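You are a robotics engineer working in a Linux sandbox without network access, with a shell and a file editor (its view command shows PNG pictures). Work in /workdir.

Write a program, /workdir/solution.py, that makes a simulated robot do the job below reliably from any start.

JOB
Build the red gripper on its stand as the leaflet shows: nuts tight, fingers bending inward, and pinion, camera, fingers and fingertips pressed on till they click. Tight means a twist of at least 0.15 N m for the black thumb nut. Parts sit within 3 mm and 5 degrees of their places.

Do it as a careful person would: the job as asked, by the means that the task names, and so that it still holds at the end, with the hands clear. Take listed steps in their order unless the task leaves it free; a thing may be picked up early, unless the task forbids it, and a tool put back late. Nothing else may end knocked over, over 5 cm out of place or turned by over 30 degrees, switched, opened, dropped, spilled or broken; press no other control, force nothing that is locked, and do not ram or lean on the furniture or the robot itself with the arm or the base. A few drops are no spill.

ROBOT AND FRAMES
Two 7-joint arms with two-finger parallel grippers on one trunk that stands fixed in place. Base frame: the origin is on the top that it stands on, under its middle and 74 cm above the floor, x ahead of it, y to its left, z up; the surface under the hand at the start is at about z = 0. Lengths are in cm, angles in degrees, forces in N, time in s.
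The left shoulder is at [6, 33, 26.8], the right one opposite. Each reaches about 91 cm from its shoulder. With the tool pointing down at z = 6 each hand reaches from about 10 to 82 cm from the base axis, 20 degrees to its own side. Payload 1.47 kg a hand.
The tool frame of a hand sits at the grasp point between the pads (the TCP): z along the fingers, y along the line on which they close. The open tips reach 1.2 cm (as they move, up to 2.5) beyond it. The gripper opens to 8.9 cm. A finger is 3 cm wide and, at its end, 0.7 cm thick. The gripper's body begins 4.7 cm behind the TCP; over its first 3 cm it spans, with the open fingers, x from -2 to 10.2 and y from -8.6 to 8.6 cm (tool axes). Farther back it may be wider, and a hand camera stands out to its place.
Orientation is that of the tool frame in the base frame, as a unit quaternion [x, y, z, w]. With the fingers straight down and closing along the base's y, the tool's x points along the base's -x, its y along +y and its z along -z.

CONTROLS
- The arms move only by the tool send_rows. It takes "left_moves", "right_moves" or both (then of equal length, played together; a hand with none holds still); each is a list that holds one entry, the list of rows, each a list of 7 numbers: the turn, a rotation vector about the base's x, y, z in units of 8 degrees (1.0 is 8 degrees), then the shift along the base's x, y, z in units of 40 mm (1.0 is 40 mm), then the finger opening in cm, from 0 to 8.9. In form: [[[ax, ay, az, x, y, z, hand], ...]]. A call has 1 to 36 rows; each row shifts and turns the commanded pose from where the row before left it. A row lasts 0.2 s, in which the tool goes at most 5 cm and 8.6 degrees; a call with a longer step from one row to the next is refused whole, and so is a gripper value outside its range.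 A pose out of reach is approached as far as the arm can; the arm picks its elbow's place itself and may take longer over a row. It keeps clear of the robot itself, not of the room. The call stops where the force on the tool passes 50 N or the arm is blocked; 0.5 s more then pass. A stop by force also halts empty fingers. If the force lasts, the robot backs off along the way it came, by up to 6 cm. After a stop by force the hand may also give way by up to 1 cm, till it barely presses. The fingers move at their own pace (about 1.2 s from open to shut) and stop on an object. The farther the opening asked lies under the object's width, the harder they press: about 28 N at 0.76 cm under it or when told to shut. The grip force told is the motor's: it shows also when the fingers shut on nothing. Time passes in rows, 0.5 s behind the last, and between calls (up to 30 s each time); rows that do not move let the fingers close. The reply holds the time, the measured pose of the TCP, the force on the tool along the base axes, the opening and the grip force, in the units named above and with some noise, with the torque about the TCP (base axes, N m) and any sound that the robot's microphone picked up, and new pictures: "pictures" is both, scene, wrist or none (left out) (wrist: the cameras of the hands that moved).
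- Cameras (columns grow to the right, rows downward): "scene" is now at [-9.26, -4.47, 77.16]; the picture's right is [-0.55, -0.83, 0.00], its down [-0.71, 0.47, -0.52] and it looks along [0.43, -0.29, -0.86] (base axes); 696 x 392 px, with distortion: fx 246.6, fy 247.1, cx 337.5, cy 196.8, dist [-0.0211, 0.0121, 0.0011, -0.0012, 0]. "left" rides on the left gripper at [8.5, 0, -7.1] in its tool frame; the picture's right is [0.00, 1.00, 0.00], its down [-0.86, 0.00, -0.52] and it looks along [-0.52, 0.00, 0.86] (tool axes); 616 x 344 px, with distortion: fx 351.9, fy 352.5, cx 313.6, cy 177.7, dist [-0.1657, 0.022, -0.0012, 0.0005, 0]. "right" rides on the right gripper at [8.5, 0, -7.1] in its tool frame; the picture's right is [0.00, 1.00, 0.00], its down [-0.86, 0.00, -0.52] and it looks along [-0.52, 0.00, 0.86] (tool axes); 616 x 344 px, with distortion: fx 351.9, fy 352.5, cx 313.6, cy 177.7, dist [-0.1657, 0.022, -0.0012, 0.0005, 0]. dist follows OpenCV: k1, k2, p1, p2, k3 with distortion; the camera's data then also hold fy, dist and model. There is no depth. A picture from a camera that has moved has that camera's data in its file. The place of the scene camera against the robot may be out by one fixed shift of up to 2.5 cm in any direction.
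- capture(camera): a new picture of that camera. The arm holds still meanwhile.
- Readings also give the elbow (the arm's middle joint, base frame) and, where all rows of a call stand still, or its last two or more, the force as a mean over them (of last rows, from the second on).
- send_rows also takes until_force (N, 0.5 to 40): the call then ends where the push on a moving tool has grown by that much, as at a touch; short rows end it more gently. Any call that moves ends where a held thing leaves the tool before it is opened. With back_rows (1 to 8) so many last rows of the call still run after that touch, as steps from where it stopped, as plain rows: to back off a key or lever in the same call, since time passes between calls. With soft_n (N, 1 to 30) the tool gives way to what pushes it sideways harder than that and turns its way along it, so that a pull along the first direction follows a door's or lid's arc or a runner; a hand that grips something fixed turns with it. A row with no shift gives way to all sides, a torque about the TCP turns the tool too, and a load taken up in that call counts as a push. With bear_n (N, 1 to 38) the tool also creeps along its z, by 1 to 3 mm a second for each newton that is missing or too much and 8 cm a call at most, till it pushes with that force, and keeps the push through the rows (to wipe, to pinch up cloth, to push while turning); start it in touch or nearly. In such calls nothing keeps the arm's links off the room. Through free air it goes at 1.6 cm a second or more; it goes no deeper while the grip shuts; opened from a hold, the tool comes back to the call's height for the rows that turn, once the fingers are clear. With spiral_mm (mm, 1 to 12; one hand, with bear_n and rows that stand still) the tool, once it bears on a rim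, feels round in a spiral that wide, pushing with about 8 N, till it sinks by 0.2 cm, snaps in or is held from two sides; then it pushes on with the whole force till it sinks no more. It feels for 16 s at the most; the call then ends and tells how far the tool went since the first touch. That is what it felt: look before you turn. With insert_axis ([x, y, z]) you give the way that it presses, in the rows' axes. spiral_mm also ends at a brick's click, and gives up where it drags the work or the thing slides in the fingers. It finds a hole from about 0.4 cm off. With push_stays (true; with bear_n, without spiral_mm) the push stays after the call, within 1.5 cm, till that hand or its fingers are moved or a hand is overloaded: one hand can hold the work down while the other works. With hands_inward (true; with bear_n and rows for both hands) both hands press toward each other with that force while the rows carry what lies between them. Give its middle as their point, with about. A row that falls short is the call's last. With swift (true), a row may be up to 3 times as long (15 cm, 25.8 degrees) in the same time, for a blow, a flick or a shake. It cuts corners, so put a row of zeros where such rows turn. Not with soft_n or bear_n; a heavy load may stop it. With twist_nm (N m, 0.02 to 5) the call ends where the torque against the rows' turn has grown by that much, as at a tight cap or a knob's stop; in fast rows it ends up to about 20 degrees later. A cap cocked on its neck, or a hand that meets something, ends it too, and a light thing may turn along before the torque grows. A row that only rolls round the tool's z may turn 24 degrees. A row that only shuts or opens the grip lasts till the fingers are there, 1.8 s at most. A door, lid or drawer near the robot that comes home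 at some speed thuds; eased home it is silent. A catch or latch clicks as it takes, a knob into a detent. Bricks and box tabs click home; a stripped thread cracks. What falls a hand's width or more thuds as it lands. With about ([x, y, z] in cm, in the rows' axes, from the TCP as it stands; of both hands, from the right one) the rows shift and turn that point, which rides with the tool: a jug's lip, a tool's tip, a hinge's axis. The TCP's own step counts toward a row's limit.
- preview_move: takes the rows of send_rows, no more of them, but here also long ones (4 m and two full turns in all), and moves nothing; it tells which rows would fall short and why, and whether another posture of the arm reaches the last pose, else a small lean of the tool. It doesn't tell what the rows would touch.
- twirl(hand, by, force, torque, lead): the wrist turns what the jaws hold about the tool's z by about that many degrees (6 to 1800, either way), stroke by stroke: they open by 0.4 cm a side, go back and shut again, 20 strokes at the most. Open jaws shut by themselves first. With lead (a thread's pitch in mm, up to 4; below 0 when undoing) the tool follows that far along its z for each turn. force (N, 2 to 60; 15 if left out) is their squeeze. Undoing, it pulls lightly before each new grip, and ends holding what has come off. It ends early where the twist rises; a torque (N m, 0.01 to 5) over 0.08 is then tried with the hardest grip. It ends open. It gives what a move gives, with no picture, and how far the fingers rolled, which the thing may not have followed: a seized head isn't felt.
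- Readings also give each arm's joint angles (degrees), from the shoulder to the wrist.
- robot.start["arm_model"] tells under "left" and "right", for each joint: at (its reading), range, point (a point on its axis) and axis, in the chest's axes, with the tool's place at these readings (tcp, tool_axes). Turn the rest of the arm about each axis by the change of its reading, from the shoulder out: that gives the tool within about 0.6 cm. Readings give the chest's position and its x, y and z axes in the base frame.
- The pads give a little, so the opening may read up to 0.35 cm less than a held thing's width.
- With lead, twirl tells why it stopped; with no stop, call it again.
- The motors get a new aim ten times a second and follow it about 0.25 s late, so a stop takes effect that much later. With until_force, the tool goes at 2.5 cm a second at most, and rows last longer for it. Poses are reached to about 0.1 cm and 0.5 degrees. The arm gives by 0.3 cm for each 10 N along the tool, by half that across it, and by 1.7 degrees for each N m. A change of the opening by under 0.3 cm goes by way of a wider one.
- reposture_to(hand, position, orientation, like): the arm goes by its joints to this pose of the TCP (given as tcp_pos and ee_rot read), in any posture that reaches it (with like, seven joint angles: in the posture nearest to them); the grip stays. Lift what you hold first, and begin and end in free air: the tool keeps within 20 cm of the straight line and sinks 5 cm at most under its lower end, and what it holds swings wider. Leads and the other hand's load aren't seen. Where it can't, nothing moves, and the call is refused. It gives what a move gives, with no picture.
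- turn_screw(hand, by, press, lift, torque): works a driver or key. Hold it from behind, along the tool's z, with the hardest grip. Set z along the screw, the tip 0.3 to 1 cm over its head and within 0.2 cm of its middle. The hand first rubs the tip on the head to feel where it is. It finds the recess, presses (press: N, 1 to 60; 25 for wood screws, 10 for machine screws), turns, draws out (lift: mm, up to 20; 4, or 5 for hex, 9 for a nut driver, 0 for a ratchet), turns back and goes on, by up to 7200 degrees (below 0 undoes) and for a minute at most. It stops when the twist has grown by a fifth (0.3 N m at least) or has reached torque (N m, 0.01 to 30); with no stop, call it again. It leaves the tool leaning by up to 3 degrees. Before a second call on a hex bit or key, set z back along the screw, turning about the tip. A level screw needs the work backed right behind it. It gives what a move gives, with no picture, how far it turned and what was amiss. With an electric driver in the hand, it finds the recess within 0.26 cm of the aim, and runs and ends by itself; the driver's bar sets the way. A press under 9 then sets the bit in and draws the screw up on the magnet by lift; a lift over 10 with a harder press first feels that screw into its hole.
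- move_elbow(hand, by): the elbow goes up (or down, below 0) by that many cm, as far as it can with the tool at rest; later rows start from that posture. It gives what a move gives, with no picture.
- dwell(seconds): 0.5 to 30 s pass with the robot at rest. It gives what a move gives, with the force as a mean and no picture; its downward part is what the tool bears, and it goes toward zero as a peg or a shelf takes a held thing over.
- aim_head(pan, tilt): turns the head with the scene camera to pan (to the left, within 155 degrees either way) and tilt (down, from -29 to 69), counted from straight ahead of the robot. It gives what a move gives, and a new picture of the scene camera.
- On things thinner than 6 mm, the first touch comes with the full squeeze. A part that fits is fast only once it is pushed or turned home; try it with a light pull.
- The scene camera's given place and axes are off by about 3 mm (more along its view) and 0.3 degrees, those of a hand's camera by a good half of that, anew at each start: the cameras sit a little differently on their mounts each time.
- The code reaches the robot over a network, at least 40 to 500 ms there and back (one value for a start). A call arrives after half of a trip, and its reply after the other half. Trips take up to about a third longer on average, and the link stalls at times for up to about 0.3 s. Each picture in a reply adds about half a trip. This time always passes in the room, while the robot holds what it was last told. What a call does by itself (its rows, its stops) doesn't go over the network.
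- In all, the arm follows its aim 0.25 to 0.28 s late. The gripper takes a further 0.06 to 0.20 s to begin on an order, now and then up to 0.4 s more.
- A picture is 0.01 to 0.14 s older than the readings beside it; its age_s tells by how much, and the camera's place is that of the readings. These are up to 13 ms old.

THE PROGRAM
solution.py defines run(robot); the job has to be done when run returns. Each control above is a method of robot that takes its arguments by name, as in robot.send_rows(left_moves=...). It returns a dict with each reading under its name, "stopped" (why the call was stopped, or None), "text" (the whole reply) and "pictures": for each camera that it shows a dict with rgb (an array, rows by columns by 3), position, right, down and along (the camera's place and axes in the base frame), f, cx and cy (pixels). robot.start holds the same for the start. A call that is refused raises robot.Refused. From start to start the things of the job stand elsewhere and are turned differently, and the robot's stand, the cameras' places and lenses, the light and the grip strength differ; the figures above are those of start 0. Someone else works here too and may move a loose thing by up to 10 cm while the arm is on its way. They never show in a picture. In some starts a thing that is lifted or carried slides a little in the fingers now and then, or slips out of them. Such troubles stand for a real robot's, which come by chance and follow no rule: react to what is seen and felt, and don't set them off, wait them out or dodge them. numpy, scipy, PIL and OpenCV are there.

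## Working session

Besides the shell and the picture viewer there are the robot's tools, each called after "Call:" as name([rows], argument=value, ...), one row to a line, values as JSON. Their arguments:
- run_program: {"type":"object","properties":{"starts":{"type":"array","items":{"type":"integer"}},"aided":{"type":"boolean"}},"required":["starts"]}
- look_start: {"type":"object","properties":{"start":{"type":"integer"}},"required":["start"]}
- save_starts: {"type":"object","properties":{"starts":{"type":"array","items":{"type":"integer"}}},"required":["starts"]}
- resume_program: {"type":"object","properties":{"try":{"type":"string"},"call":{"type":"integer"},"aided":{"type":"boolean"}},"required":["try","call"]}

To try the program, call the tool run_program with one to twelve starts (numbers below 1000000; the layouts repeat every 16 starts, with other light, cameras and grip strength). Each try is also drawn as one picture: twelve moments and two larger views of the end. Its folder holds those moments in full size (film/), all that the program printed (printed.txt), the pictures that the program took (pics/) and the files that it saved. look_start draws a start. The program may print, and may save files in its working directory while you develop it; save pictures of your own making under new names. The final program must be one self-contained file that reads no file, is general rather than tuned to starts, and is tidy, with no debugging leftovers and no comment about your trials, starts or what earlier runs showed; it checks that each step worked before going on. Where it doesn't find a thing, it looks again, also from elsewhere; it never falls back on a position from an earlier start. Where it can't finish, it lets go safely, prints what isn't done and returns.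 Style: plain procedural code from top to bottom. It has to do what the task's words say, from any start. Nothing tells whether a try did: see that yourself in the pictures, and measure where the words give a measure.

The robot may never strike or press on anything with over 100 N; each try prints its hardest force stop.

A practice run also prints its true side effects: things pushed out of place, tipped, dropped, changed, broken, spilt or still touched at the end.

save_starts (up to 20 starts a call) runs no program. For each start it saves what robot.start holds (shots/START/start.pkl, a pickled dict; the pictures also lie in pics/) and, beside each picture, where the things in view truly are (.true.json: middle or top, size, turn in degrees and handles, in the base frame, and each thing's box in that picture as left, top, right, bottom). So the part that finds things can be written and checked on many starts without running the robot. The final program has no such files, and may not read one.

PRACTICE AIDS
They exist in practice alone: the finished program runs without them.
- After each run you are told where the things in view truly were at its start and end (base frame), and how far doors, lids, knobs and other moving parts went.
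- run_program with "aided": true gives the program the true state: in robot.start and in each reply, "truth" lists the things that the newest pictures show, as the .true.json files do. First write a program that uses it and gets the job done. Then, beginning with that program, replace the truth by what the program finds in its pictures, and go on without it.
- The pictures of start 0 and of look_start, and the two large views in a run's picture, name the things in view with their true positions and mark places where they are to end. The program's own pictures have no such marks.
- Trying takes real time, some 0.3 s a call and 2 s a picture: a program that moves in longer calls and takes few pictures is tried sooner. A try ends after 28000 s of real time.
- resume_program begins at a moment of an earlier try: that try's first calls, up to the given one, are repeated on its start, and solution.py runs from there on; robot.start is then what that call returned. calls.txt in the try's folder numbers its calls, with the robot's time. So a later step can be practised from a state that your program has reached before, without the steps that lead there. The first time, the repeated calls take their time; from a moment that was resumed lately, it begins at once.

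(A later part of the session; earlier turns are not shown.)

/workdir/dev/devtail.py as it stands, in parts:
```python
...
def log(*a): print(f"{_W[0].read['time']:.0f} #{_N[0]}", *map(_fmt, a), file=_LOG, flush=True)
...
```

```bash
cd /workdir && grep -il "slip\|leaves the\|left the\|no longer" runs/02[23]*/texts.txt | tr '\n' ' '; echo; for r in 023_start23:74 023_start28:179 023_start28:420 023_start29:117 023_start34:168 023_start38:227 023_start47:253; do d=${r%:*}; n=${r#*:}; echo "== $r"; awk -v n=$n '$1>=n-3 && $1<=n' runs/$d/texts.txt | sed -E 's/(left|right)_(ee_rot|torque|joint angles|elbow|wrist_force): \[[^]]*\] \| //g; s/chest.*59.[0-9]\]//; s/chest position.*pan, tilt: \[[^]]*\]//' | cut -c1-420; done; grep -c SLID runs/02[23]*/log.txt | tr '\n' ' '
```

```text
runs/022_start31/texts.txt runs/023_start23/texts.txt runs/023_start28/texts.txt runs/023_start29/texts.txt runs/023_start32/texts.txt runs/023_start38/texts.txt runs/023_start47/texts.txt 
== 023_start23:74
71 send_rows {'until_force': 5} time: 156.1 | left_tcp_pos: [-1.92, 78.38, 35.99] | left_gripper_width: 2.3 | left_grasp_force: 0.0 | right_tcp_pos: [17.82, 19.45, 4.45] | right_gripper_width: 4.37 | right_grasp_force: 0.1 | right joints allow a turn about the tool's z of: [190.0, -230.0] | 
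72 send_rows {} time: 157.5 | left_tcp_pos: [-1.93, 78.38, 35.99] | left_mean force: [-0.04, 0.08, 0.53] | left_gripper_width: 2.3 | left_grasp_force: 0.0 | right_tcp_pos: [17.82, 19.45, 4.44] | right_mean force: [0.05, -0.2, 0.08] | right_gripper_width: 2.22 | right_grasp_force: 27.7 | right joints allow a turn about the tool's z of: [190.0, -230.0] | 
74 send_rows {} time: 160.2 | left_tcp_pos: [-1.92, 78.38, 35.99] | left_gripper_width: 2.3 | left_grasp_force: 0.0 | right_tcp_pos: [17.89, 19.53, 11.5] | right_gripper_width: 0.68 | right_grasp_force: 0.0 | right joints allow a turn about the tool's z of: [170.0, -220.0] |  | stopped in row 7 (right hand): the held thing left the tool; the commanded pose is now the measured one
== 023_start28:179
177 send_rows {} time: 420.8 | left_tcp_pos: [-1.97, 78.16, 35.95] | left_gripper_width: 2.5 | left_grasp_force: 0.0 | right_tcp_pos: [29.3, 12.1, 16.61] | right_gripper_width: 5.0 | right_grasp_force: 28.2 | right joints allow a turn about the tool's z of: [210.0, -150.0] | 
178 reposture_to {'hand': 'right'} time: 424.4 | left_tcp_pos: [-1.98, 78.16, 35.95] | left_gripper_width: 2.5 | left_grasp_force: 0.1 | right_tcp_pos: [40.76, -28.05, 23.07] | right_gripper_width: 5.0 | right_grasp_force: 28.2 | 
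179 reposture_to {'hand': 'right'} time: 427.6 | left_tcp_pos: [-1.97, 78.16, 35.95] | left_gripper_width: 2.5 | left_grasp_force: 0.2 | right_tcp_pos: [56.05, -25.99, 9.89] | right_gripper_width: 3.5 | right_grasp_force: 0.1 |  | stopped (right hand): the held thing left the tool; the commanded pose is now the measured one
== 023_start28:420
417 send_rows {'until_force': 5} time: 1555.7 | left_tcp_pos: [-2.03, 78.16, 35.92] | left_gripper_width: 3.14 | left_grasp_force: 0.1 | right_tcp_pos: [19.97, 35.39, 3.31] | right_gripper_width: 3.93 | right_grasp_force: 0.1 | right joints allow a turn about the tool's z of: [0.0, -160.0] | 
418 send_rows {} time: 1557.5 | left_tcp_pos: [-2.03, 78.16, 35.92] | left_mean force: [-0.02, 0.0, -0.07] | left_gripper_width: 3.14 | left_grasp_force: 0.1 | right_tcp_pos: [19.99, 35.39, 3.32] | right_mean force: [0.1, -0.01, 0.08] | right_gripper_width: 2.21 | right_grasp_force: 28.1 | right joints allow a turn about the tool's z of: [0.0, -160.0] | 
420 send_rows {} time: 1560.9 | left_tcp_pos: [-2.03, 78.16, 35.92] | left_gripper_width: 3.14 | left_grasp_force: 0.1 | right_tcp_pos: [21.64, 35.24, 10.09] | right_gripper_width: 0.69 | right_grasp_force: 0.0 | right joints allow a turn about the tool's z of: [100.0, -160.0] |  | stopped in row 7 (right hand): the held thing left the tool; the commanded pose is now the measured one
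== 023_start29:117
114 send_rows {'until_force': 5} time: 259.5 | left_tcp_pos: [-1.83, 78.32, 35.93] | left_gripper_width: 8.88 | left_grasp_force: 0.0 | right_tcp_pos: [13.92, -12.7, 3.38] | right_gripper_width: 3.19 | right_grasp_force: 0.1 | right joints allow a turn about the tool's z of: [160.0, -250.0] | 
115 send_rows {} time: 261.2 | left_tcp_pos: [-1.83, 78.32, 35.93] | left_mean force: [0.14, -0.02, 0.16] | left_gripper_width: 8.88 | left_grasp_force: 0.0 | right_tcp_pos: [13.93, -12.71, 3.39] | right_mean force: [-0.21, -0.08, 0.28] | right_gripper_width: 1.38 | right_grasp_force: 28.1 | right joints allow a turn about the tool's z of: [160.0, -250.0] | 
117 send_rows {} time: 264.6 | left_tcp_pos: [-1.83, 78.33, 35.93] | left_gripper_width: 8.88 | left_grasp_force: 0.1 | right_tcp_pos: [15.26, -12.08, 10.23] | right_gripper_width: 0.0 | right_grasp_force: 22.4 | right joints allow a turn about the tool's z of: [190.0, -260.0] |  | stopped in row 7 (right hand): the held thing left the tool; the commanded pose is now the measured one
== 023_start34:168
165 send_rows {'until_force': 5} time: 338.5 | left_tcp_pos: [-1.77, 78.36, 35.88] | left_gripper_width: 2.5 | left_grasp_force: 0.0 | right_tcp_pos: [24.32, 21.72, 3.71] | right_gripper_width: 2.48 | right_grasp_force: 0.1 | right joints allow a turn about the tool's z of: [230.0, -180.0] | 
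166 send_rows {} time: 340.0 | left_tcp_pos: [-1.76, 78.36, 35.87] | left_mean force: [-0.18, 0.2, -0.04] | left_gripper_width: 2.5 | left_grasp_force: 0.1 | right_tcp_pos: [24.32, 21.72, 3.7] | right_mean force: [-0.2, 0.04, 0.2] | right_gripper_width: 1.41 | right_grasp_force: 27.4 | right joints allow a turn about the tool's z of: [230.0, -180.0] | 
168 send_rows {} time: 342.7 | left_tcp_pos: [-1.77, 78.36, 35.87] | left_gripper_width: 2.5 | left_grasp_force: 0.2 | right_tcp_pos: [24.37, 21.77, 12.72] | right_gripper_width: 0.02 | right_grasp_force: 22.6 | right joints allow a turn about the tool's z of: [230.0, -180.0] | 
== 023_start38:227
225 send_rows {} time: 443.5 | left_tcp_pos: [-1.81, 78.39, 35.96] | left_gripper_width: 3.33 | left_grasp_force: 0.0 | right_tcp_pos: [29.99, -7.8, 9.57] | right_gripper_width: 4.99 | right_grasp_force: 27.8 | right joints allow a turn about the tool's z of: [190.0, -170.0] | 
226 reposture_to {'hand': 'right'} time: 444.7 | left_tcp_pos: [-1.81, 78.39, 35.96] | left_gripper_width: 3.33 | left_grasp_force: 0.1 | right_tcp_pos: [29.95, -7.69, 16.02] | right_gripper_width: 4.99 | right_grasp_force: 27.9 | 
227 reposture_to {'hand': 'right'} time: 446.9 | left_tcp_pos: [-1.8, 78.39, 35.96] | left_gripper_width: 3.33 | left_grasp_force: 0.1 | right_tcp_pos: [29.27, -27.87, 14.74] | right_gripper_width: 3.54 | right_grasp_force: 0.1 |  | stopped (right hand): the held thing left the tool; the commanded pose is now the measured one
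== 023_start47:253
251 send_rows {} time: 451.3 | left_tcp_pos: [46.01, 27.86, 9.29] | left_gripper_width: 5.02 | left_grasp_force: 27.2 | right_tcp_pos: [31.45, -23.78, 56.01] | right_gripper_width: 2.48 | right_grasp_force: 0.1 | left joints allow a turn about the tool's z of: [270.0, -70.0] | 
252 reposture_to {'hand': 'left'} time: 452.5 | left_tcp_pos: [46.02, 27.83, 15.95] | left_gripper_width: 5.02 | left_grasp_force: 28.3 | right_tcp_pos: [31.45, -23.78, 56.01] | right_gripper_width: 2.48 | right_grasp_force: 0.1 | 
253 reposture_to {'hand': 'left'} time: 454.1 | left_tcp_pos: [29.23, 16.05, 14.61] | left_gripper_width: 3.51 | left_grasp_force: 0.0 | right_tcp_pos: [31.44, -23.78, 56.01] | right_gripper_width: 2.48 | right_grasp_force: 0.1 |  | stopped (left hand): the held thing left the tool; the commanded pose is now the measured one
runs/022_start16/log.txt:0 runs/022_start17/log.txt:0 runs/022_start18/log.txt:0 runs/022_start19/log.txt:0 runs/022_start20/log.txt:0 runs/022_start21/log.txt:0 runs/022_start22/log.txt:0 runs/022_start24/log.txt:0 runs/022_start25/log.txt:0 runs/022_start27/log.txt:0 runs/022_start30/log.txt:0 runs/022_start31/log.txt:0 runs/023_start23/log.txt:0 runs/023_start26/log.txt:2 runs/023_start28/log.txt:2 runs/023_start29/log.txt:0 runs/023_start32/log.txt:0 runs/023_start33/log.txt:0 runs/023_start34/log.txt:1 runs/023_start35/log.txt:0 runs/023_start36/log.txt:0 runs/023_start37/log.txt:0 runs/023_start38/log.txt:1 runs/023_start47/log.txt:2 
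```

```bash
cd /workdir && cat > dev/lf.sh <<'EOF'
#!/bin/bash
# lf.sh run [from line] [count]
grep -v "  stand \|  load \|  grip \|  down False\|  built \|  sink \|calibrate\|STOP send_rows stopped in row 2" /workdir/runs/$1/log.txt | sed -E 's/([0-9]\.[0-9]{2})[0-9]/\1/g; s/ +/ /g' | cut -c1-150 | tail -n +${2:-1} | head -${3:-60}
EOF
chmod +x dev/lf.sh; dev/lf.sh 025_start51 1 100
```

```text
66 #33 === STEP 0 driver cpu 15.97
66 #33 fetch driver right [ 11.32 -12.32] 0.00 1.42 (0 0 -15 0 0) [ 75 -16 0 166 1 45 1] True 13.43 3.28
98 #43 seen (([ 11.30 -12.39] 0.70 0.72 0.25))
107 #47 FORCED lift driver [ 11.77 -10.72 11.42]
109 #49 LOST driver [ 11.78 -10.72 11.42]
116 #52 peer driver [ 11.78 -10.72 0. ] True
116 #52 fetch driver right [ 11.87 -10.49] 0.00 1.62 (0 0 0 0 0) [ 75 -24 0 176 0 28 6] True 12.21 3.06
123 #55 seen (([ 11.82 -10.51] 0.76 0.76 0.25))
133 #59 bring [ 29.48 -31.55 16.56] [ 4 -31 0 175 0 36 4] 3.71 0.59
144 #66 spiral [-0.10 0.00 -0.00] (right joints allow a turn about the tool's z of: [190.0, -220.0] the right tool went since the first touch: [-0.05,
148 #69 fastened True True
148 #69 === STEP 1 servo cpu 21.15
148 #69 fetch servo left [ 17.21 -24.94] 0.00 1.08 (0 180 15 0 0) [ 79 29 0 115 4 21 -10] True 17.56 1.23
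176 #83 REFUSED reposture_to it found no way there; nothing moved
178 #84 REFUSED reposture_to it found no way there; nothing moved
179 #85 REFUSED reposture_to it found no way there; nothing moved
179 #84 no way left [ 74 12 4 114 -1 55 -8] [ 78 13 0 118 3 34 -9] 3
181 #86 REFUSED reposture_to it found no way there; nothing moved
182 #87 REFUSED reposture_to it found no way there; nothing moved
182 #86 fetch servo left [ 17.21 -24.94] 0.00 1.08 (1 0 0 0 0) [79 36 0 98 0 46 84] True 16.72 0.80
188 #89 REFUSED reposture_to it found no way there; nothing moved
189 #90 REFUSED reposture_to it found no way there; nothing moved
190 #91 REFUSED reposture_to it found no way there; nothing moved
190 #90 no way left [ 77 0 2 102 0 78 84] [79 24 0 87 0 70 84] 3
192 #92 REFUSED reposture_to it found no way there; nothing moved
193 #93 REFUSED reposture_to it found no way there; nothing moved
193 #92 fetch servo left [ 17.21 -24.94] 0.00 1.08 (0 180 15 0 0) [ 79 29 0 115 4 21 -10] True 19.32 1.23
196 #94 REFUSED reposture_to it found no way there; nothing moved
197 #95 REFUSED reposture_to it found no way there; nothing moved
199 #96 REFUSED reposture_to it found no way there; nothing moved
199 #95 no way left [ 75 8 4 108 0 65 85] [ 78 13 0 118 3 34 -9] 3
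201 #97 REFUSED reposture_to it found no way there; nothing moved
202 #98 REFUSED reposture_to it found no way there; nothing moved
202 #97 push servo left [ 17.21 -24.94] [ 0.24 -1.37 0. ] [ 0. 0. -1.] [ 39 42 45 107 -40 48 -155] 0.82
220 #103 pushed [ 0.23 -1.34 -0.02] None
222 #104 fetch servo left [ 17.42 -26.19] 0.00 1.08 (0 180 30 0 0) [ 85 30 0 120 51 0 -51] False 22.37 1.78
230 #108 seen (([ 17.48 -25.78] 0.80 0.45 -0.00))
241 #113 FORCED lift servo [ 16.84 -22.79 10.83]
244 #115 LOST servo [ 16.84 -22.79 10.82]
252 #119 peer servo [ 16.84 -22.79 0. ] True
252 #119 fetch servo left [ 16.94 -22.88] 0.00 0.90 (0 0 0 0 0) [ 41 43 45 102 -38 51 -154] True 19.60 1.42
258 #122 seen (([ 16.88 -22.94] 0.73 0.66 -0.00))
269 #126 bring [ 29.35 -27.10 16.64 ] [ 69 44 0 80 0 56 160] 4.62 0.66
289 #135 fastened True True
289 #135 === STEP 2 sleeve cpu 32.25
289 #135 fetch sleeve right [ 38.46 -24.14] 0.00 1.27 (0 0 0 0 0) [ 15 0 0 156 0 23 85] True 6.93 1.21
304 #142 seen (([ 38.41 -24.15] 0.85 0.69 0.00))
314 #146 FORCED lift sleeve [ 38.44 -24.19 10.00]
316 #148 LOST sleeve [ 38.44 -24.19 9.97]
322 #152 peer sleeve [ 38.44 -24.19 0. ] True
327 #154 peer sleeve [ 38.44 -24.19 0. ] True
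327 #154 fetch sleeve right [45.32 -8.81] 0.00 1.28 (0 0 0 0 0) [ 32 18 0 130 0 31 -104] True 4.50 3.03
333 #157 seen (([45.30 -8.88] 0.79 0.64 0.00))
344 #162 bring [ 32.49 -21.87 15.21] [ 23 -17 0 165 0 33 -37] 1.94 0.64
359 #170 fastened True True
359 #170 === STEP 3 sleeve cpu 38.33
359 #170 fetch sleeve right [ 38.13 -20.68] 0.00 1.17 (0 0 0 0 0) [ 21 1 0 155 0 24 34] True 5.77 0.76
365 #174 seen (([ 38.11 -20.62] 0.88 0.62 0.00))
378 #180 bring [ 32.42 -34.23 15.21] [ -3 -23 0 169 0 34 57] 2.18 0.65
379 #181 FORCED carry sleeve [ 37.25 -25.26 12.05]
383 #184 LOST sleeve [ 32.45 -34.30 15.21]
389 #188 peer sleeve [ 32.45 -34.30 0. ] True
392 #190 peer sleeve [ 35.28 -27.46 0. ] True
392 #190 astray? sleeve [ 37.57 -26.85 0.99] [ 0.00 -0.29 0.95] 0.75 3.08 3.08 2 1
399 #192 peer sleeve [ 37.57 -26.85 0.99] True
399 #192 astray? sleeve [ 37.55 -26.91 1.23] [-0.02 0.30 -0.95] 0.61 4.03 4.03 3 2
399 #192 no pick sleeve [ 37.58 -27.24]
399 #192 fetch sleeve right [ 36.88 -25.26] 90.00 0.97 (0 0 -36 0.90 0) [ 21 24 0 122 -9 69 -8] False 27.55 0.09
409 #195 seen (([ 36.95 -25.20] 0.70 0.53 0.00))
418 #199 set down sleeve [20. -4. 0.] 0.00 [ 33 21 0 137 47 67 -161] -3.38 -16.48
429 #203 down True [ 0.07 -0.03 -0.13 ]
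433 #205 fetch sleeve right [20. -4.] 0.00 1.30 (0 0 0 0 0) [ 64 -2 0 159 0 23 -146] True 6.85 4.00
436 #208 seen (([20.01 -4.05] 0.95 0.59 0.00))
447 #212 bring [ 32.41 -34.19 15.18] [ -3 -23 0 169 0 34 28] 2.32 0.62
462 #219 spiral [ 0.05 0.01 -0.05] (right joints allow a turn about the tool's z of: [180.0, -250.0] the right tool went since the first touch: [-0.04
466 #222 fastened True True
466 #222 === STEP 4 sleeve cpu 54.82
466 #222 END
```

```bash
cd /workdir && dev/lf.sh 025_start49 1 125 | grep -v " peer "
```

```text
59 #32 === STEP 0 driver cpu 16.95
59 #32 fetch driver left [21.12 35.94] 0.00 1.34 (0 0 -15 0 0) [-10 -32 0 178 -1 49 -3] True 15.02 1.53
99 #45 seen (([21.09 35.79] 0.70 0.69 0.25))
108 #49 FORCED lift driver [22.95 35.79 11.51]
110 #51 LOST driver [22.94 35.8 11.49]
117 #54 fetch driver left [22.84 30.87] 90.00 1.00 (1 0 -36 0.90 0) [-35 -12 0 171 36 51 21] False 26.00 0.18
124 #57 seen (([22.83 30.75] 0.70 0.73 0.00))
130 #58 down True [ 0.03 -0.01 0.09]
134 #61 set down driver [ 4. 62. 0.] 0.00 [-59 14 0 145 -48 66 160] -1.91 -16.82
144 #65 down True [ 0.03 -0.04 -0.16]
148 #67 fetch driver left [ 4. 62.] 0.00 1.30 (0 0 0 0 0) [-94 -11 0 165 0 26 -4] True 5.21 4.00
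154 #70 seen (([ 4.15 61.89] 0.76 0.81 0.25))
163 #74 bring [29.50 8.43 16.49] [ 46 -7 0 155 0 32 -133] 2.31 0.52
178 #83 fastened True True
178 #83 === STEP 1 servo cpu 23.44
178 #83 fetch servo left [ 19.81 -12.58] 0.00 1.12 (0 180 0 0 0) [ 73 18 0 127 0 34 -108] True 7.18 4.00
182 #86 seen (([ 19.68 -12.49] 0.81 0.81 -0.00))
192 #90 FORCED lift servo [ 19.62 -12.51 11.42]
195 #92 LOST servo [ 19.63 -12.51 11.40]
199 #95 fetch servo left [ 19.47 -12.50] 0.00 0.95 (0 180 0 0 0) [ 74 18 0 127 0 34 -108] True 7.31 4.00
204 #98 seen (([ 19.51 -12.54] 0.80 0.79 -0.00))
214 #102 bring [29.47 13.04 16.63] [ 40 -13 0 161 0 32 -50] 2.22 0.66
228 #110 fastened True True
228 #110 === STEP 2 sleeve cpu 28.63
228 #110 fetch sleeve right [12.25 17.73] 0.00 1.37 (0 0 0 0 0) [ 83 25 0 119 0 36 114] True 12.07 2.65
260 #123 seen (([12.06 18.12] 0.84 0.62 0.00))
272 #128 FORCED lift sleeve [11.98 18.07 10.06]
274 #130 LOST sleeve [11.96 18.08 10.03]
292 #138 fetch sleeve left [31.00 26.27] 0.00 1.31 (0 0 0 0 0) [ 15 -14 0 172 0 22 -137] True 5.56 2.02
298 #142 seen (([30.91 26.15] 0.89 0.67 0.00))
310 #147 LOST sleeve [30.92 26.16 10.04]
314 #150 fetch sleeve right [ 7.55 20.49 ] 0.00 1.16 (0 0 -15 0 0) [ 86 25 0 122 27 26 105] True 16.86 1.89
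333 #157 seen (([ 7.43 20.48] 0.84 0.60 0.00))
342 #161 bring [32.67 18.16 15.60] [58 34 0 96 18 56 62] 2.37 0.79
358 #170 fastened True True
358 #170 === STEP 3 sleeve cpu 46.23
358 #170 fetch sleeve right [19.54 39.64] 0.00 1.03 (0 0 -15 0 0) [ 76 64 0 52 15 56 114] True 12.33 1.84
364 #172 REFUSED reposture_to it found no way there; nothing moved
366 #173 REFUSED reposture_to it found no way there; nothing moved
367 #174 REFUSED reposture_to it found no way there; nothing moved
367 #173 no way right [58 23 -1 86 0 71 65] [ 75 56 0 55 15 61 114] 3
369 #175 REFUSED reposture_to it found no way there; nothing moved
370 #176 REFUSED reposture_to it found no way there; nothing moved
370 #175 fetch sleeve right [19.54 39.64] 0.00 1.03 (0 0 15 0 0) [ 75 72 0 38 16 67 -80] True 12.57 2.19
375 #177 REFUSED reposture_to it found no way there; nothing moved
376 #178 REFUSED reposture_to it found no way there; nothing moved
378 #179 REFUSED reposture_to it found no way there; nothing moved
380 #180 REFUSED reposture_to it found no way there; nothing moved
380 #179 no way right [65 44 2 56 6 79 -7] [ 74 65 0 39 15 73 -79] 3
382 #181 REFUSED reposture_to it found no way there; nothing moved
383 #182 REFUSED reposture_to it found no way there; nothing moved
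383 #181 fetch sleeve left [19.54 39.64] 0.00 1.03 (0 0 0 0 0) [ 14 -7 -35 163 170 -23 -118] True 14.67 2.27
400 #188 seen (([19.59 39.72] 0.71 0.77 0.00))
411 #193 bring [32.47 5.8 15.26] [ 46 0 0 147 0 33 -14] 1.50 0.67
413 #195 REFUSED reposture_to it found no way there; nothing moved
413 #195 REFUSED reposture_to it found no way there; nothing moved
420 #198 FORCED stand sleeve [32.44 5.79 15.23]
422 #200 LOST sleeve [32.43 5.79 15.22]
432 #206 astray? sleeve [35.77 -3.63 0.18] [-0.99 -0.10 -0.07] 0.84 2.49 2.68 1 9
438 #208 astray? sleeve [35.66 -3.83 0.79] [-0.99 -0.01 0.09] 0.73 3.76 3.88 2 10
443 #210 astray? sleeve [35.54 -3.66 0.01] [ 0.98 -0.03 -0.19] 0.86 4.76 5.03 3 10
450 #212 astray? sleeve [35.75 -3.71 0.27 ] [ 0.99 -0.01 0.07] 0.85 5.04 5.04 3 11
457 #214 astray? sleeve [35.70 -4.04 0.24] [0.99 0.01 0.03] 0.86 6.00 6.00 4 18
466 #216 astray? sleeve [35.78 -3.65 0.32] [ 0.99 -0.01 0.12] 0.84 4.45 4.45 3 30
475 #218 astray? sleeve [28.29 19.89 1.12] [-1. -0.00 -0.01] 0.43 3.48 3.55 3 9
480 #220 astray? sleeve [27.30 19.73 0.82] [-0.89 0.19 0.39] 0.40 3.54 3.57 4 6
492 #222 astray? sleeve [27.91 19.81 0.99] [-0.99 -0.00 -0.03] 0.40 3.51 3.56 5 6
499 #224 astray? sleeve [35.61 -3.75 0.12] [ 0.98 -0.08 -0.12] 0.75 3.09 3.48 4 26
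507 #226 astray? sleeve [28.46 -3.83 -0.14 ] [ 0.96 0.02 -0.26] 0.94 2.86 3.91 3 30
516 #228 astray? sleeve [35.87 -4.06 -0.04] [-0.96 0.03 -0.24] 0.77 4.79 5.27 5 14
524 #230 astray? sleeve [35.76 -3.83 0.33] [-0.85 0.00 -0.51] 0.62 4.78 5.26 4 12
531 #232 astray? sleeve [35.52 -3.98 0.40] [ 0.95 -0.11 -0.28] 0.92 3.92 4.27 3 25
538 #234 astray? sleeve [35.77 -3.90 0.22] [-0.97 0.02 -0.24] 0.59 3.94 4.31 3 17
548 #236 astray? sleeve [28.77 -3.73 0.46] [-0.95 -0.10 -0.29] 0.65 3.70 4.32 3 30
557 #238 astray? sleeve [28.39 -4.01 0.13] [0.12 0.98 0.08] 0.81 3.29 3.68 3 30
662 #282 fetch sleeve right [13.60 20.89] 90.00 1.10 (0 0 0 0 0) [ 82 29 0 114 0 37 -159] False 40.44 0.87
673 #287 seen (([13.56 20.93] 0.70 0.64 0.00))
682 #291 set down sleeve [ 52.12 -19.08 0.68] 90.00 [ 19 22 0 125 0 33 -78] -3.63 -3.46
693 #295 down True [-0.04 0.22 -0.03]
697 #297 fetch sleeve right [ 52.12 -19.08] 90.00 1.30 (0 0 -36 0.90 0) [ 33 33 0 109 -37 62 -39] False 22.01 2.08
700 #300 seen ()
700 #300 fetch sleeve right [34.63 26.58] 90.00 0.96 (0 0 -36 0.90 0) [ 74 43 0 95 -55 41 -70] False 25.80 1.28
705 #303 seen (([34.45 26.70] 0.70 0.51 0.00))
714 #307 set down sleeve [ 48. -30. 0.] 0.00 [ -21 32 0 119 49 71 -153] -2.82 -17.79
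727 #312 down True [ 0.03 0.06 -0.16]
730 #314 fetch sleeve right [ 48. -30.] 0.00 1.30 (0 0 0 0 0) [ 4 13 0 139 0 28 -56] True 4.74 4.00
735 #317 seen (([ 47.85 -29.88] 0.96 0.70 0.00))
744 #321 bring [32.41 5.83 15.22 ] [ 56 14 0 128 0 38 100] 2.18 0.63
763 #327 spiral [ 0.00 -0.05 2.15] (right joints allow a turn about the tool's z of: [80.0, -320.0] the right tool went since the first touch: [-0.04,
781 #334 spiral [ 0.01 -0.04 2.09] (right joints allow a turn about the tool's z of: [80.0, -320.0] the right tool went since the first touch: [0.0, -
785 #337 set down sleeve [ 48. -30. 0.] 0.00 [ 4 13 0 139 0 28 4] -3.17 -18.37
794 #340 down True [-0.00 -0.03 -0.1 ]
797 #342 fetch sleeve right [ 48. -30.] 0.00 1.30 (0 0 0 0 0) [ 4 13 0 139 0 28 4] True 4.34 4.00
800 #345 seen (([ 48.07 -30.03] 0.77 0.64 0.00))
809 #349 bring [32.39 5.86 15.22] [ 56 14 0 128 0 38 115] 2.14 0.64
827 #355 spiral [ 0.00 -0.05 2.04] (right joints allow a turn about the tool's z of: [60.0, -330.0] the right tool went since the first touch: [-0.05,
827 #356 SLID True [ 0.42 -0. -0.08 0. -3.22 0. ] 0.71
830 #357 bring [32.53 5.56 15.33] [ 56 14 0 127 -4 40 119] 2.13 0.69
844 #363 spiral [-0.24 0.39 1.92] (right joints allow a turn about the tool's z of: [60.0, -330.0] the right tool went since the first touch: [-0.3, 0
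859 #370 spiral [-0.23 0.40 1.90] (right joints allow a turn about the tool's z of: [60.0, -330.0] the right tool went since the first touch: [-0.29, 
859 #371 SLID False [-0.01 -0. -0.00 0. -3.42 0. ] 0.59
862 #372 bring [32.47 5.70 15.34] [ 58 16 0 125 -8 43 124] 2.40 0.65
876 #378 spiral [-0.24 0.40 1.88] (right joints allow a turn about the tool's z of: [50.0, -330.0] the right tool went since the first touch: [-0.22, 
```

```bash
cd /workdir && dev/lf.sh 025_start55 1 150 | grep -v " peer "
```

```text
59 #29 === STEP 0 driver cpu 15.22
59 #29 fetch driver left [31.18 46.80] 0.00 1.44 (0 0 0 0 0) [ -29 -11 0 166 0 26 -151] True 6.64 4.00
94 #41 seen (([31.15 46.62] 0.81 0.79 0.25))
104 #45 FORCED lift driver [31.13 46.69 11.29]
107 #47 LOST driver [31.12 46.66 11.25]
111 #50 fetch driver left [24.54 42.37 ] 90.00 1.06 (0 180 15 0 0) [ -29 -19 0 173 9 40 -164] False 38.15 2.81
116 #53 seen (([24.53 42.36] 0.70 0.71 0.00))
126 #57 set down driver [30. 47.58 1.68] 90.00 [ -33 -6 0 162 22 34 -143] -2.85 -4.99
133 #60 down True [ 0.05 0.07 -0.02]
137 #62 fetch driver left [30. 47.58] 90.00 1.30 (0 180 -30 0 0) [-13 -10 0 169 -67 32 -41] False 19.94 2.97
142 #65 seen (([30.01 47.65 ] 0.70 0.66 0.00))
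151 #69 set down driver [46. 50. 0.] 0.00 [ -45 45 0 97 38 89 -154] -2.23 -17.36
161 #72 down True [-0.01 -0.02 -0.07 ]
164 #74 fetch driver left [46. 50.] 0.00 1.30 (0 0 0 0 0) [ -23 12 0 136 0 31 -113] True 4.97 4.00
169 #78 seen (([46.02 50.05] 0.79 0.78 0.25))
180 #82 bring [26.53 13.62 16.54] [ 43 -18 0 166 0 32 -2] 2.54 0.57
194 #90 fastened True True
194 #90 === STEP 1 servo cpu 21.58
194 #90 fetch servo right [18.05 19.58] 0.00 1.16 (0 180 0 0 0) [ 77 28 0 112 0 40 14] True 11.40 1.66
218 #102 seen (([17.77 19.40] 0.81 0.71 -0.00))
228 #106 bring [29.90 16.72 16.58] [ 64 27 0 108 0 45 -161] 4.31 0.64
231 #107 FORCED carry servo [25.09 18.23 14.51]
237 #110 LOST servo [29.89 16.71 16.54]
247 #116 fetch servo right [ 9.01 20.36] 90.00 1.02 (1 0 -30 0 0) [ 93 28 0 122 85 4 88] False 48.18 1.57
256 #119 seen (([ 9.04 20.33] 0.70 0.59 0.00))
266 #123 set down servo [17.25 -4.16 1.08 ] 90.00 [ 66 -3 0 162 86 24 45] 0.44 7.09
278 #127 down True [ 0.02 -0.08 -0.03]
281 #129 fetch servo right [17.25 -4.16] 90.00 1.30 (1 180 -30 -0.90 0) [ 82 13 0 138 -22 56 -21] False 28.59 0.30
287 #133 seen (([17.34 -4.49] 0.70 0.68 0.00))
299 #137 set down servo [-6. 16. 0.] 0.00 [ 80 38 0 112 66 69 -148] 0.64 -1.04
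312 #141 down True [ 0.06 0.05 -0.20]
316 #143 fetch servo left [-6. 16.] 0.00 1.30 (0 180 15 0 0) [-165 -12 -35 169 126 -26 -60] True 18.30 4.00
330 #150 seen (([-5.94 16.04] 0.86 0.74 -0.00))
340 #154 bring [30.04 16.84 16.92 ] [ 26 -14 0 160 22 41 -127] 2.08 0.73
364 #167 fastened True True
364 #167 === STEP 2 sleeve cpu 37.00
364 #167 fetch sleeve left [41.84 23.87] 0.00 1.29 (0 0 0 0 0) [ 14 5 0 150 0 25 -85] True 4.29 2.72
367 #169 seen (([42.05 23.71] 0.81 0.62 0.00))
377 #173 bring [35.72 18.32 15.24] [ 26 -9 0 157 -1 32 27] 1.63 0.69
382 #175 FORCED stand sleeve [35.74 18.31 15.28]
385 #177 LOST sleeve [35.75 18.32 15.27]
396 #183 astray? sleeve [35.38 18.85 1.12] [-0.23 -0.40 -0.88] 0.41 1.13 1.24 2 27
405 #185 astray? sleeve [60.16 29.12 5.39] [-0.73 0.17 0.65 ] 0.45 2.43 2.43 1 30
413 #187 astray? sleeve [52.15 22.07 14.03] [ 0.69 -0.56 -0.44] 0.44 1.63 1.88 1 21
419 #189 astray? sleeve [34.83 19.48 4.07 ] [0.55 0.19 0.80] 0.25 2.39 2.39 3 3
426 #191 astray? sleeve [35.12 19.39 5.01] [-0.22 0.10 -0.96] 0.25 2.28 2.39 4 5
435 #193 astray? sleeve [34.62 19.56 4.48] [0.85 0.16 0.48] 0.21 3.12 3.12 4 9
441 #195 astray? sleeve [31.92 18.84 1.33] [0.72 0.16 0.67] 0.00 3.37 3.37 4 6
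448 #197 astray? sleeve [31.91 18.83 1.34] [0.73 0.17 0.65] 0.00 3.37 3.37 4 7
454 #199 astray? sleeve [33.98 20.28 0.61] [-0.14 0.98 -0.07] 0.29 3.27 3.39 5 13
462 #201 astray? sleeve [34.07 20.13 1.41] [ 0.56 -0.79 -0.21] 0.33 3.17 3.35 4 9
470 #203 astray? sleeve [33.87 20.00 0.26] [0.71 0.64 0.26] 0.39 3.08 3.34 6 10
481 #205 astray? sleeve [33.04 21.15 0.15] [-0.77 -0.60 -0.19] 0.40 2.34 2.52 5 14
489 #207 astray? sleeve [33.60 19.98 0.23] [-0.00 1. 0.00] 0.49 2.90 3.07 6 16
496 #209 astray? sleeve [30.36 20.60 1.95] [0.5 0.71 0.48] 0.45 2.72 2.91 5 15
504 #211 astray? sleeve [30.26 20.69 2.10] [0.19 0.69 0.69] 0.62 2.51 2.60 5 14
504 #211 fetch sleeve right [25.99 29.63] 0.00 1.32 (0 0 0 0 0) [ 72 50 0 76 0 54 -27] True 9.19 3.41
521 #217 seen (([26.02 29.46] 0.70 0.70 0.00))
532 #221 bring [35.73 18.35 15.25] [60 34 0 97 0 49 30] 2.52 0.69
550 #228 spiral [-0.02 -0.09 2.18] (right joints allow a turn about the tool's z of: [180.0, -230.0] the right tool went since the first touch: [-0.02
569 #235 spiral [-0.06 -0.12 2.10] (right joints allow a turn about the tool's z of: [180.0, -240.0] the right tool went since the first touch: [-0.04
574 #238 set down sleeve [16. -2. 0.] 0.00 [ 72 -1 0 158 0 23 27] 0.47 -11.06
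582 #241 down True [-0.03 0.03 -0.13]
586 #243 fetch sleeve right [16. -2.] 0.00 1.30 (0 0 0 0 0) [ 72 -1 0 159 0 23 27] True 7.84 3.41
589 #246 seen (([15.95 -1.96] 0.91 0.65 0.00))
599 #250 bring [35.70 18.21 15.17] [60 34 0 97 0 49 45] 2.66 0.61
620 #257 spiral [ 0.01 -0.07 2.17] (right joints allow a turn about the tool's z of: [160.0, -250.0] the right tool went since the first touch: [0.01,
638 #264 spiral [ 0.00 -0.06 2.11] (right joints allow a turn about the tool's z of: [160.0, -250.0] the right tool went since the first touch: [0.01,
643 #267 set down sleeve [16. -2. 0.] 0.00 [ 72 -1 0 159 -1 23 28] 0.50 -11.02
651 #270 down True [-0.05 -0.01 -0.12]
655 #272 fetch sleeve right [16. -2.] 0.00 1.30 (0 0 0 0 0) [ 72 -1 0 159 0 23 27] True 7.84 3.38
658 #275 seen (([15.94 -1.97] 0.92 0.66 0.00))
668 #279 bring [35.75 18.21 15.26] [60 34 0 97 0 49 45] 2.49 0.70
689 #286 spiral [ 0.03 -0.07 2.12] (right joints allow a turn about the tool's z of: [160.0, -250.0] the right tool went since the first touch: [0.0, 
708 #293 spiral [ 0.04 -0.09 2.09] (right joints allow a turn about the tool's z of: [160.0, -250.0] the right tool went since the first touch: [0.05,
712 #296 set down sleeve [16. -2. 0.] 0.00 [ 72 -1 0 158 0 23 27] 0.48 -11.03
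721 #299 down True [-0.01 0.01 -0.14]
725 #301 fetch sleeve right [16. -2.] 0.00 1.30 (0 0 0 0 0) [ 72 -1 0 159 0 23 27] True 7.86 3.39
728 #304 seen (([15.97 -1.99] 0.92 0.68 0.00))
738 #308 bring [35.82 18.23 15.18 ] [60 34 0 97 0 49 45] 2.65 0.61
758 #315 spiral [ 0.01 -0.06 2.19] (right joints allow a turn about the tool's z of: [160.0, -250.0] the right tool went since the first touch: [-0.03
777 #322 spiral [-0.04 -0.1 2.12 ] (right joints allow a turn about the tool's z of: [160.0, -250.0] the right tool went since the first touch: [-0.07
782 #325 set down sleeve [16. -2. 0.] 0.00 [ 72 -1 0 158 0 23 27] 0.49 -11.03
790 #328 down True [-0.00 -0.03 -0.08]
794 #330 fetch sleeve right [16. -2.] 0.00 1.30 (0 0 0 0 0) [ 72 -1 0 159 0 23 27] True 7.84 3.38
796 #333 seen (([15.99 -2.05] 0.91 0.66 0.00))
807 #337 bring [35.75 18.22 15.20] [60 34 0 97 0 49 45] 2.59 0.64
827 #344 spiral [ 0.03 -0.05 2.13] (right joints allow a turn about the tool's z of: [160.0, -250.0] the right tool went since the first touch: [0.0, 
845 #351 spiral [ 0.06 -0.05 2.06] (right joints allow a turn about the tool's z of: [160.0, -250.0] the right tool went since the first touch: [0.01,
850 #354 set down sleeve [16. -2. 0.] 0.00 [ 72 -1 0 158 0 23 27] 0.49 -11.03
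859 #357 down True [ 0.04 0.04 -0.16]
863 #359 fetch sleeve right [16. -2.] 0.00 1.30 (0 0 0 0 0) [ 72 -1 0 159 0 23 27] True 7.85 3.38
866 #362 seen (([16.03 -2.05] 0.83 0.67 0.00))
876 #366 bring [35.81 18.25 15.19] [60 34 0 97 0 49 45] 2.62 0.62
897 #373 spiral [ 0.07 -0.11 2.12] (right joints allow a turn about the tool's z of: [160.0, -250.0] the right tool went since the first touch: [0.05,
916 #380 spiral [-0.02 -0.08 2.07] (right joints allow a turn about the tool's z of: [160.0, -250.0] the right tool went since the first touch: [-0.04
920 #383 set down sleeve [16. -2. 0.] 0.00 [ 72 -1 0 158 -1 23 28] 0.48 -11.03
929 #386 down True [ 0.03 0.02 -0.16]
932 #388 fetch sleeve right [16. -2.] 0.00 1.30 (0 0 0 0 0) [ 72 -1 0 159 0 23 27] True 7.87 3.40
935 #391 seen (([16.00 -2.00] 0.89 0.67 0.00))
947 #396 bring [35.71 18.22 15.23] [60 34 0 97 0 50 45] 2.57 0.66
966 #403 spiral [ 0.00 -0.13 2.16] (right joints allow a turn about the tool's z of: [160.0, -250.0] the right tool went since the first touch: [0.06,
986 #410 spiral [-0.00 -0.11 2.10] (right joints allow a turn about the tool's z of: [160.0, -250.0] the right tool went since the first touch: [-0.01
990 #413 set down sleeve [16. -2. 0.] 0.00 [ 72 -1 0 158 0 24 43] 0.52 -11.00
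998 #416 down True [ 0.08 0.03 -0.14]
1002 #418 fetch sleeve right [16. -2.] 0.00 1.30 (0 0 0 0 0) [ 72 -1 0 159 0 23 42] True 7.87 3.07
1005 #421 seen (([16.08 -1.94 ] 0.94 0.70 0.00))
1017 #426 bring [35.72 18.22 15.21] [60 34 0 97 0 49 45] 2.60 0.64
1037 #433 spiral [ 0.03 -0.06 2.12] (right joints allow a turn about the tool's z of: [160.0, -250.0] the right tool went since the first touch: [0.04
1055 #440 spiral [ 0.04 -0.05 2.01] (right joints allow a turn about the tool's z of: [160.0, -250.0] the right tool went since the first touch: [0.01
1055 #441 SLID True [ 0.17 -0. 0.06 0. -0.48 0. ] 0.73
1059 #442 bring [35.86 18.24 15.15] [60 34 0 97 -1 49 45] 2.74 0.57
1070 #448 spiral [-0.09 -0.13 2.09] (right joints allow a turn about the tool's z of: [160.0, -250.0] the right tool went since the first touch: [-0.0
1083 #455 spiral [-0.13 -0.00 2.08] (right joints allow a turn about the tool's z of: [160.0, -250.0] the right tool went since the first touch: [-0.1
1088 #458 set down sleeve [16. -2. 0.] 0.00 [ 72 -1 0 159 -1 22 43] 0.50 -11.01
1096 #461 down True [-0.08 0. -0.14]
1100 #463 fetch sleeve right [16. -2.] 0.00 1.30 (0 0 0 0 0) [ 72 -1 0 159 0 23 42] True 7.87 3.08
1103 #466 seen (([16.04 -1.93] 0.91 0.67 0.00))
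1115 #471 bring [35.70 18.21 15.19 ] [60 34 0 97 0 49 45] 2.65 0.62
1133 #478 spiral [ 0.05 -0.10 2.13] (right joints allow a turn about the tool's z of: [160.0, -250.0] the right tool went since the first touch: [0.03
1152 #485 spiral [ 0.02 -0.06 2.07] (right joints allow a turn about the tool's z of: [160.0, -250.0] the right tool went since the first touch: [0.04
1156 #488 set down sleeve [16. -2. 0.] 0.00 [ 72 -1 0 159 0 23 43] 0.53 -10.99
1165 #491 down True [-0.01 0.06 -0.15]
1169 #493 fetch sleeve right [16. -2.] 0.00 1.30 (0 0 0 0 0) [ 72 -1 0 159 0 23 42] True 7.87 3.06
1172 #496 seen (([15.98 -1.96] 0.95 0.68 0.00))
1182 #500 bring [35.77 18.22 15.23] [60 34 0 97 0 49 45] 2.53 0.67
1202 #507 spiral [ 0.02 -0.10 2.13] (right joints allow a turn about the tool's z of: [160.0, -250.0] the right tool went since the first touch: [-0.0
1220 #514 spiral [ 0.06 -0.06 2.07] (right joints allow a turn about the tool's z of: [160.0, -250.0] the right tool went since the first touch: [0.05
1225 #517 set down sleeve [16. -2. 0.] 0.00 [ 72 -1 0 158 0 23 42] 0.50 -11.01
1233 #520 down True [-0.02 0.04 -0.14]
1237 #522 fetch sleeve right [16. -2.] 0.00 1.30 (0 0 0 0 0) [ 72 -1 0 159 0 23 27] True 7.89 3.39
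```

```bash
cd /workdir && python3 -c "import mujoco" 2>&1 | tail -1; grep -m1 TRUTH runs/025_start60/texts.txt | cut -c1-900; python3 dev/t52.py 025_start60 0 59,61,63,97 29,9 | head -8; cp v/a.png v/b.png; python3 dev/t52.py 025_start55 2 181,183,189,191 35,18 | head -8; python3 - <<'EOF'
import cv2,numpy as np
cv2.imwrite('/workdir/v/a.png',np.vstack([cv2.imread('/workdir/v/b.png'),cv2.imread('/workdir/v/a.png')]))
EOF
```

```text
59 TRUTH [{'name': 'servo motor', 'centre': [39.1, 33.9, 2.5], 'size': [4.0, 2.2, 5.0], 'yaw': 140.0, 'tilt': 0, 'foot_top_z': [0.0, 5.0]}, {'name': 'motor driver', 'centre': [29.4, 9.5, 4.4], 'size': [1.2, 3.4, 3.2], 'yaw': 95.0, 'tilt': 90, 'foot_top_z': [3.8, 5.0]}, {'name': 'spacer sleeve', 'centre': [38.5, 21.5, 1.1], 'size': [1.4, 1.4, 2.2], 'yaw': 63.0, 'tilt': 0, 'foot_top_z': [0.0, 2.2]}, {'name': 'spacer sleeve', 'centre': [38.1, 7.0, 1.1], 'size': [1.4, 1.4, 2.2], 'yaw': 8.0, 'tilt': 0, 'foot_top_z': [0.0, 2.2]}, {'name': 'guide deck', 'centre': [14.1, 15.8, 0.8], 'size': [14.0, 7.8, 1.6], 'yaw': 90.0, 'tilt': 0, 'foot_top_z': [0.0, 1.6]}, {'name': 'slotted cover', 'centre': [31.8, -7.9, 0.7], 'size': [14.0, 7.8, 1.4], 'yaw': -130.0, 'tilt': 0, 'foot_top_z': [0.0, 1.4]}, {'name': 'toothed slider', 'centre': [30.7, 37.8, 1.6], 'size': [6.5, 2.9, 3.1], 'yaw': 136.0, 'tilt': 0, '
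14 t 1.4012951850891113
t 1.1565086841583252
[30.446  9.245  3.48 ] [ 0.04  -0.979 -0.201] 0.4 4.54
[30.388  9.381  3.347] [0.099 0.995 0.026] 0.49 4.43
[30.514 10.288  4.034] [-0.027  0.95   0.311] 0.39 4.27
[30.453  9.119  4.176] [ 0.013 -0.985 -0.171] 0.43 4.25
[31.134 10.495  3.183] [ 0.188  0.863 -0.469] 0.39 4.14
[30.659  9.274  3.174] [ 0.046  0.495 -0.868] 0.36 4.13
29 t 1.7432668209075928
t 1.5251274108886719
[35.316 19.53   5.317] [0.858 0.097 0.504] 0.24 2.14
[35.124 19.557  4.929] [0.462 0.129 0.877] 0.23 2.08
[35.228 19.568  5.414] [-0.087 -0.024 -0.996] 0.26 2.07
[34.737 19.439  3.984] [0.599 0.16  0.784] 0.24 2.03
[35.723 19.559  5.237] [-0.59  -0.06  -0.805] 0.26 2.01
[35.345 19.639  5.844] [-0.959 -0.267 -0.092] 0.24 1.99
```

View /workdir/v/a.png

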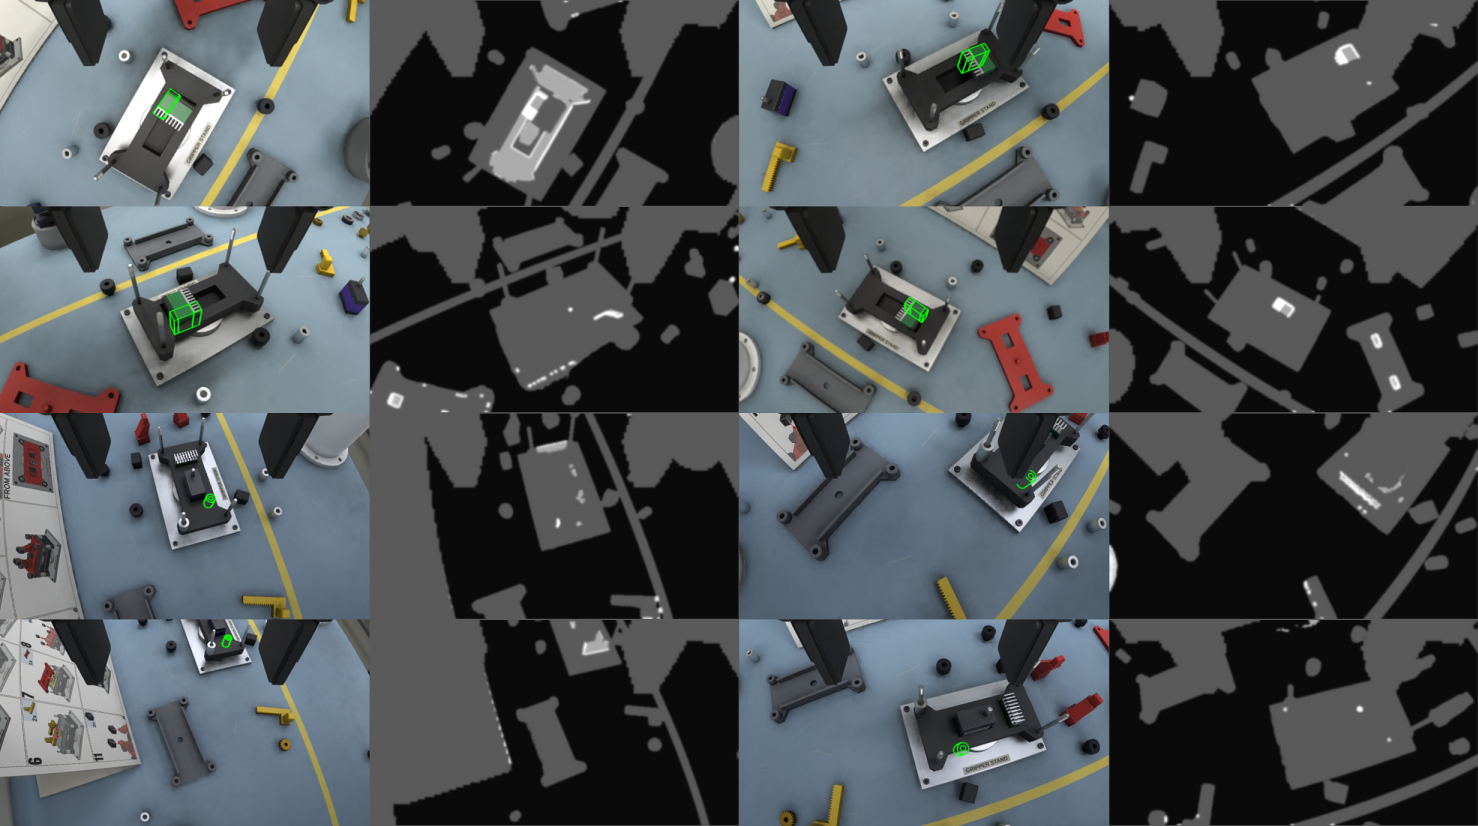

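```bash
cd /workdir && cp -r src /tmp/src_v7 && grep -n "slant" src/*.py | cut -c1-170 && grep -n "def grips_on" -A32 /tmp/src_v6/60_grasp.py
```

```text
src/60_grasp.py:63:def backed(poses, distance, slant):
src/60_grasp.py:64:    """The tool drawn back from these poses: straight up, or with slant up a little and then along its own axis."""
src/60_grasp.py:65:    up = min(distance, 0.9) if slant else distance
src/60_grasp.py:69:def stances(w, hand, grips, skip=None, rise=7.0, slack=1.0, slant=False):
src/60_grasp.py:76:        room_behind = lambda poses, distance: room_for_hand(w, hand, backed(poses, distance, slant), balls, obstacles)
src/60_grasp.py:88:        tops = np.array([backed(pose, distance, slant) for pose, distance in zip(poses, rises)])
src/60_grasp.py:101:                                  rise=rises[index], slant=slant, top=tops[index], top_angles=high[k]))
src/60_grasp.py:156:                       for stance in stances(w, hand, grips, thing, slack=slack, slant=True)]:
src/60_grasp.py:184:    options = [stance for hand in OTHER for stance in stances(w, hand, pushes, thing, slack=0, slant=True)]
src/65_work.py:144:    play(w, hand, [backed(stance["pose"], distance, stance["slant"]) for distance in distances], until_force=force)
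src/65_work.py:153:    play(w, hand, [backed(w.aim[hand], share * left, stance["slant"]) for share in eased(left, 1.6)])
src/65_work.py:213:                                for place, score in places], slant=True)[:16:2]
32:def grips_on(kind, pose, leans, shifts, lifts):
33-    """Tool poses that grip the part at this pose; those with the same key hold it alike."""
34-    own, grips = [obstacle(solid, pose) for solid in SHAPES[kind]["solids"]], []
35-    spinning = kind in ROUND and abs(pose[2, 2]) > 0.9
36-    for number, (axis, width, x, y, half, bottom, top, cost) in enumerate(PINCHES[kind]):
37-        closing = np.cross(pose[:3, 2], [0, 0, 1]) if kind in ROUND and not spinning else pose[:3, axis]
38-        if abs(closing[2]) > 0.2:
39-            continue
40-        patch = carry(pose, [[x + along * axis, y + along * (1 - axis), z]
41-                             for along in np.linspace(-half, half, 5) for z in np.linspace(bottom, top, 9)])
42-        floor, tip, found = max(0.15, patch[:, 2].min() * (pose[2, 2] > 0.99)), tip_reach(width), []
43-        for turn, lean, shift, lift in product((0,) if spinning else (0, 180), leans, shifts, lifts):
44-            grip = (frame(*patch.mean(0), np.degrees(np.arctan2(-closing[0], closing[1])) + turn) @ DOWN
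45-                    @ nudge(turn=(0, lean, 0)) @ frame(1.8 * np.sin(np.radians(lean)) + shift, 0, -tip))
46-            grip = raised(grip, max(floor, patch[:, 2].min() - 1.0) + lift - pad_floor(grip, width))
47-            inside = carry(inverse(grip), patch)
48-            bite = np.minimum(1.5 - np.abs(inside[:, 0]), tip - inside[:, 2]).max()
49-            if bite > 0.25:
50-                found.append(dict(pose=grip, width=width, point=carry(inverse(pose), patch.mean(0)),
51-                                  key=(number, 0 if kind in TWO_WAY and tilt_of(pose) < 8 and not x else turn, lean, shift, lift),
52-                                  cost=cost + abs(lean) / 6 + 1.5 * abs(shift) + lift + 0.5 / bite))
53-        if found:
54-            free = gaps(placed_balls(np.array([grip["pose"] for grip in found]), hand_balls(width + 0.4)), own) > 0.05
55-            grips += [grip for grip, clear in zip(found, free) if clear]
56-    spins = [frame(*pose[:2, 3], 0, yaw) @ frame(*-pose[:2, 3]) for yaw in range(0, 360, 15 if spinning else 360)]
57-    return [dict(grip, pose=spin @ grip["pose"]) for grip in grips for spin in spins]
58-
59-
60-def backed(poses, distance, slant):
61-    """The tool drawn back from these poses: straight up, or with slant up a little and then along its own axis."""
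62-    up = min(distance, 0.9) if slant else distance
63-    return raised(poses, up) @ frame(z=up - distance)
64-
```

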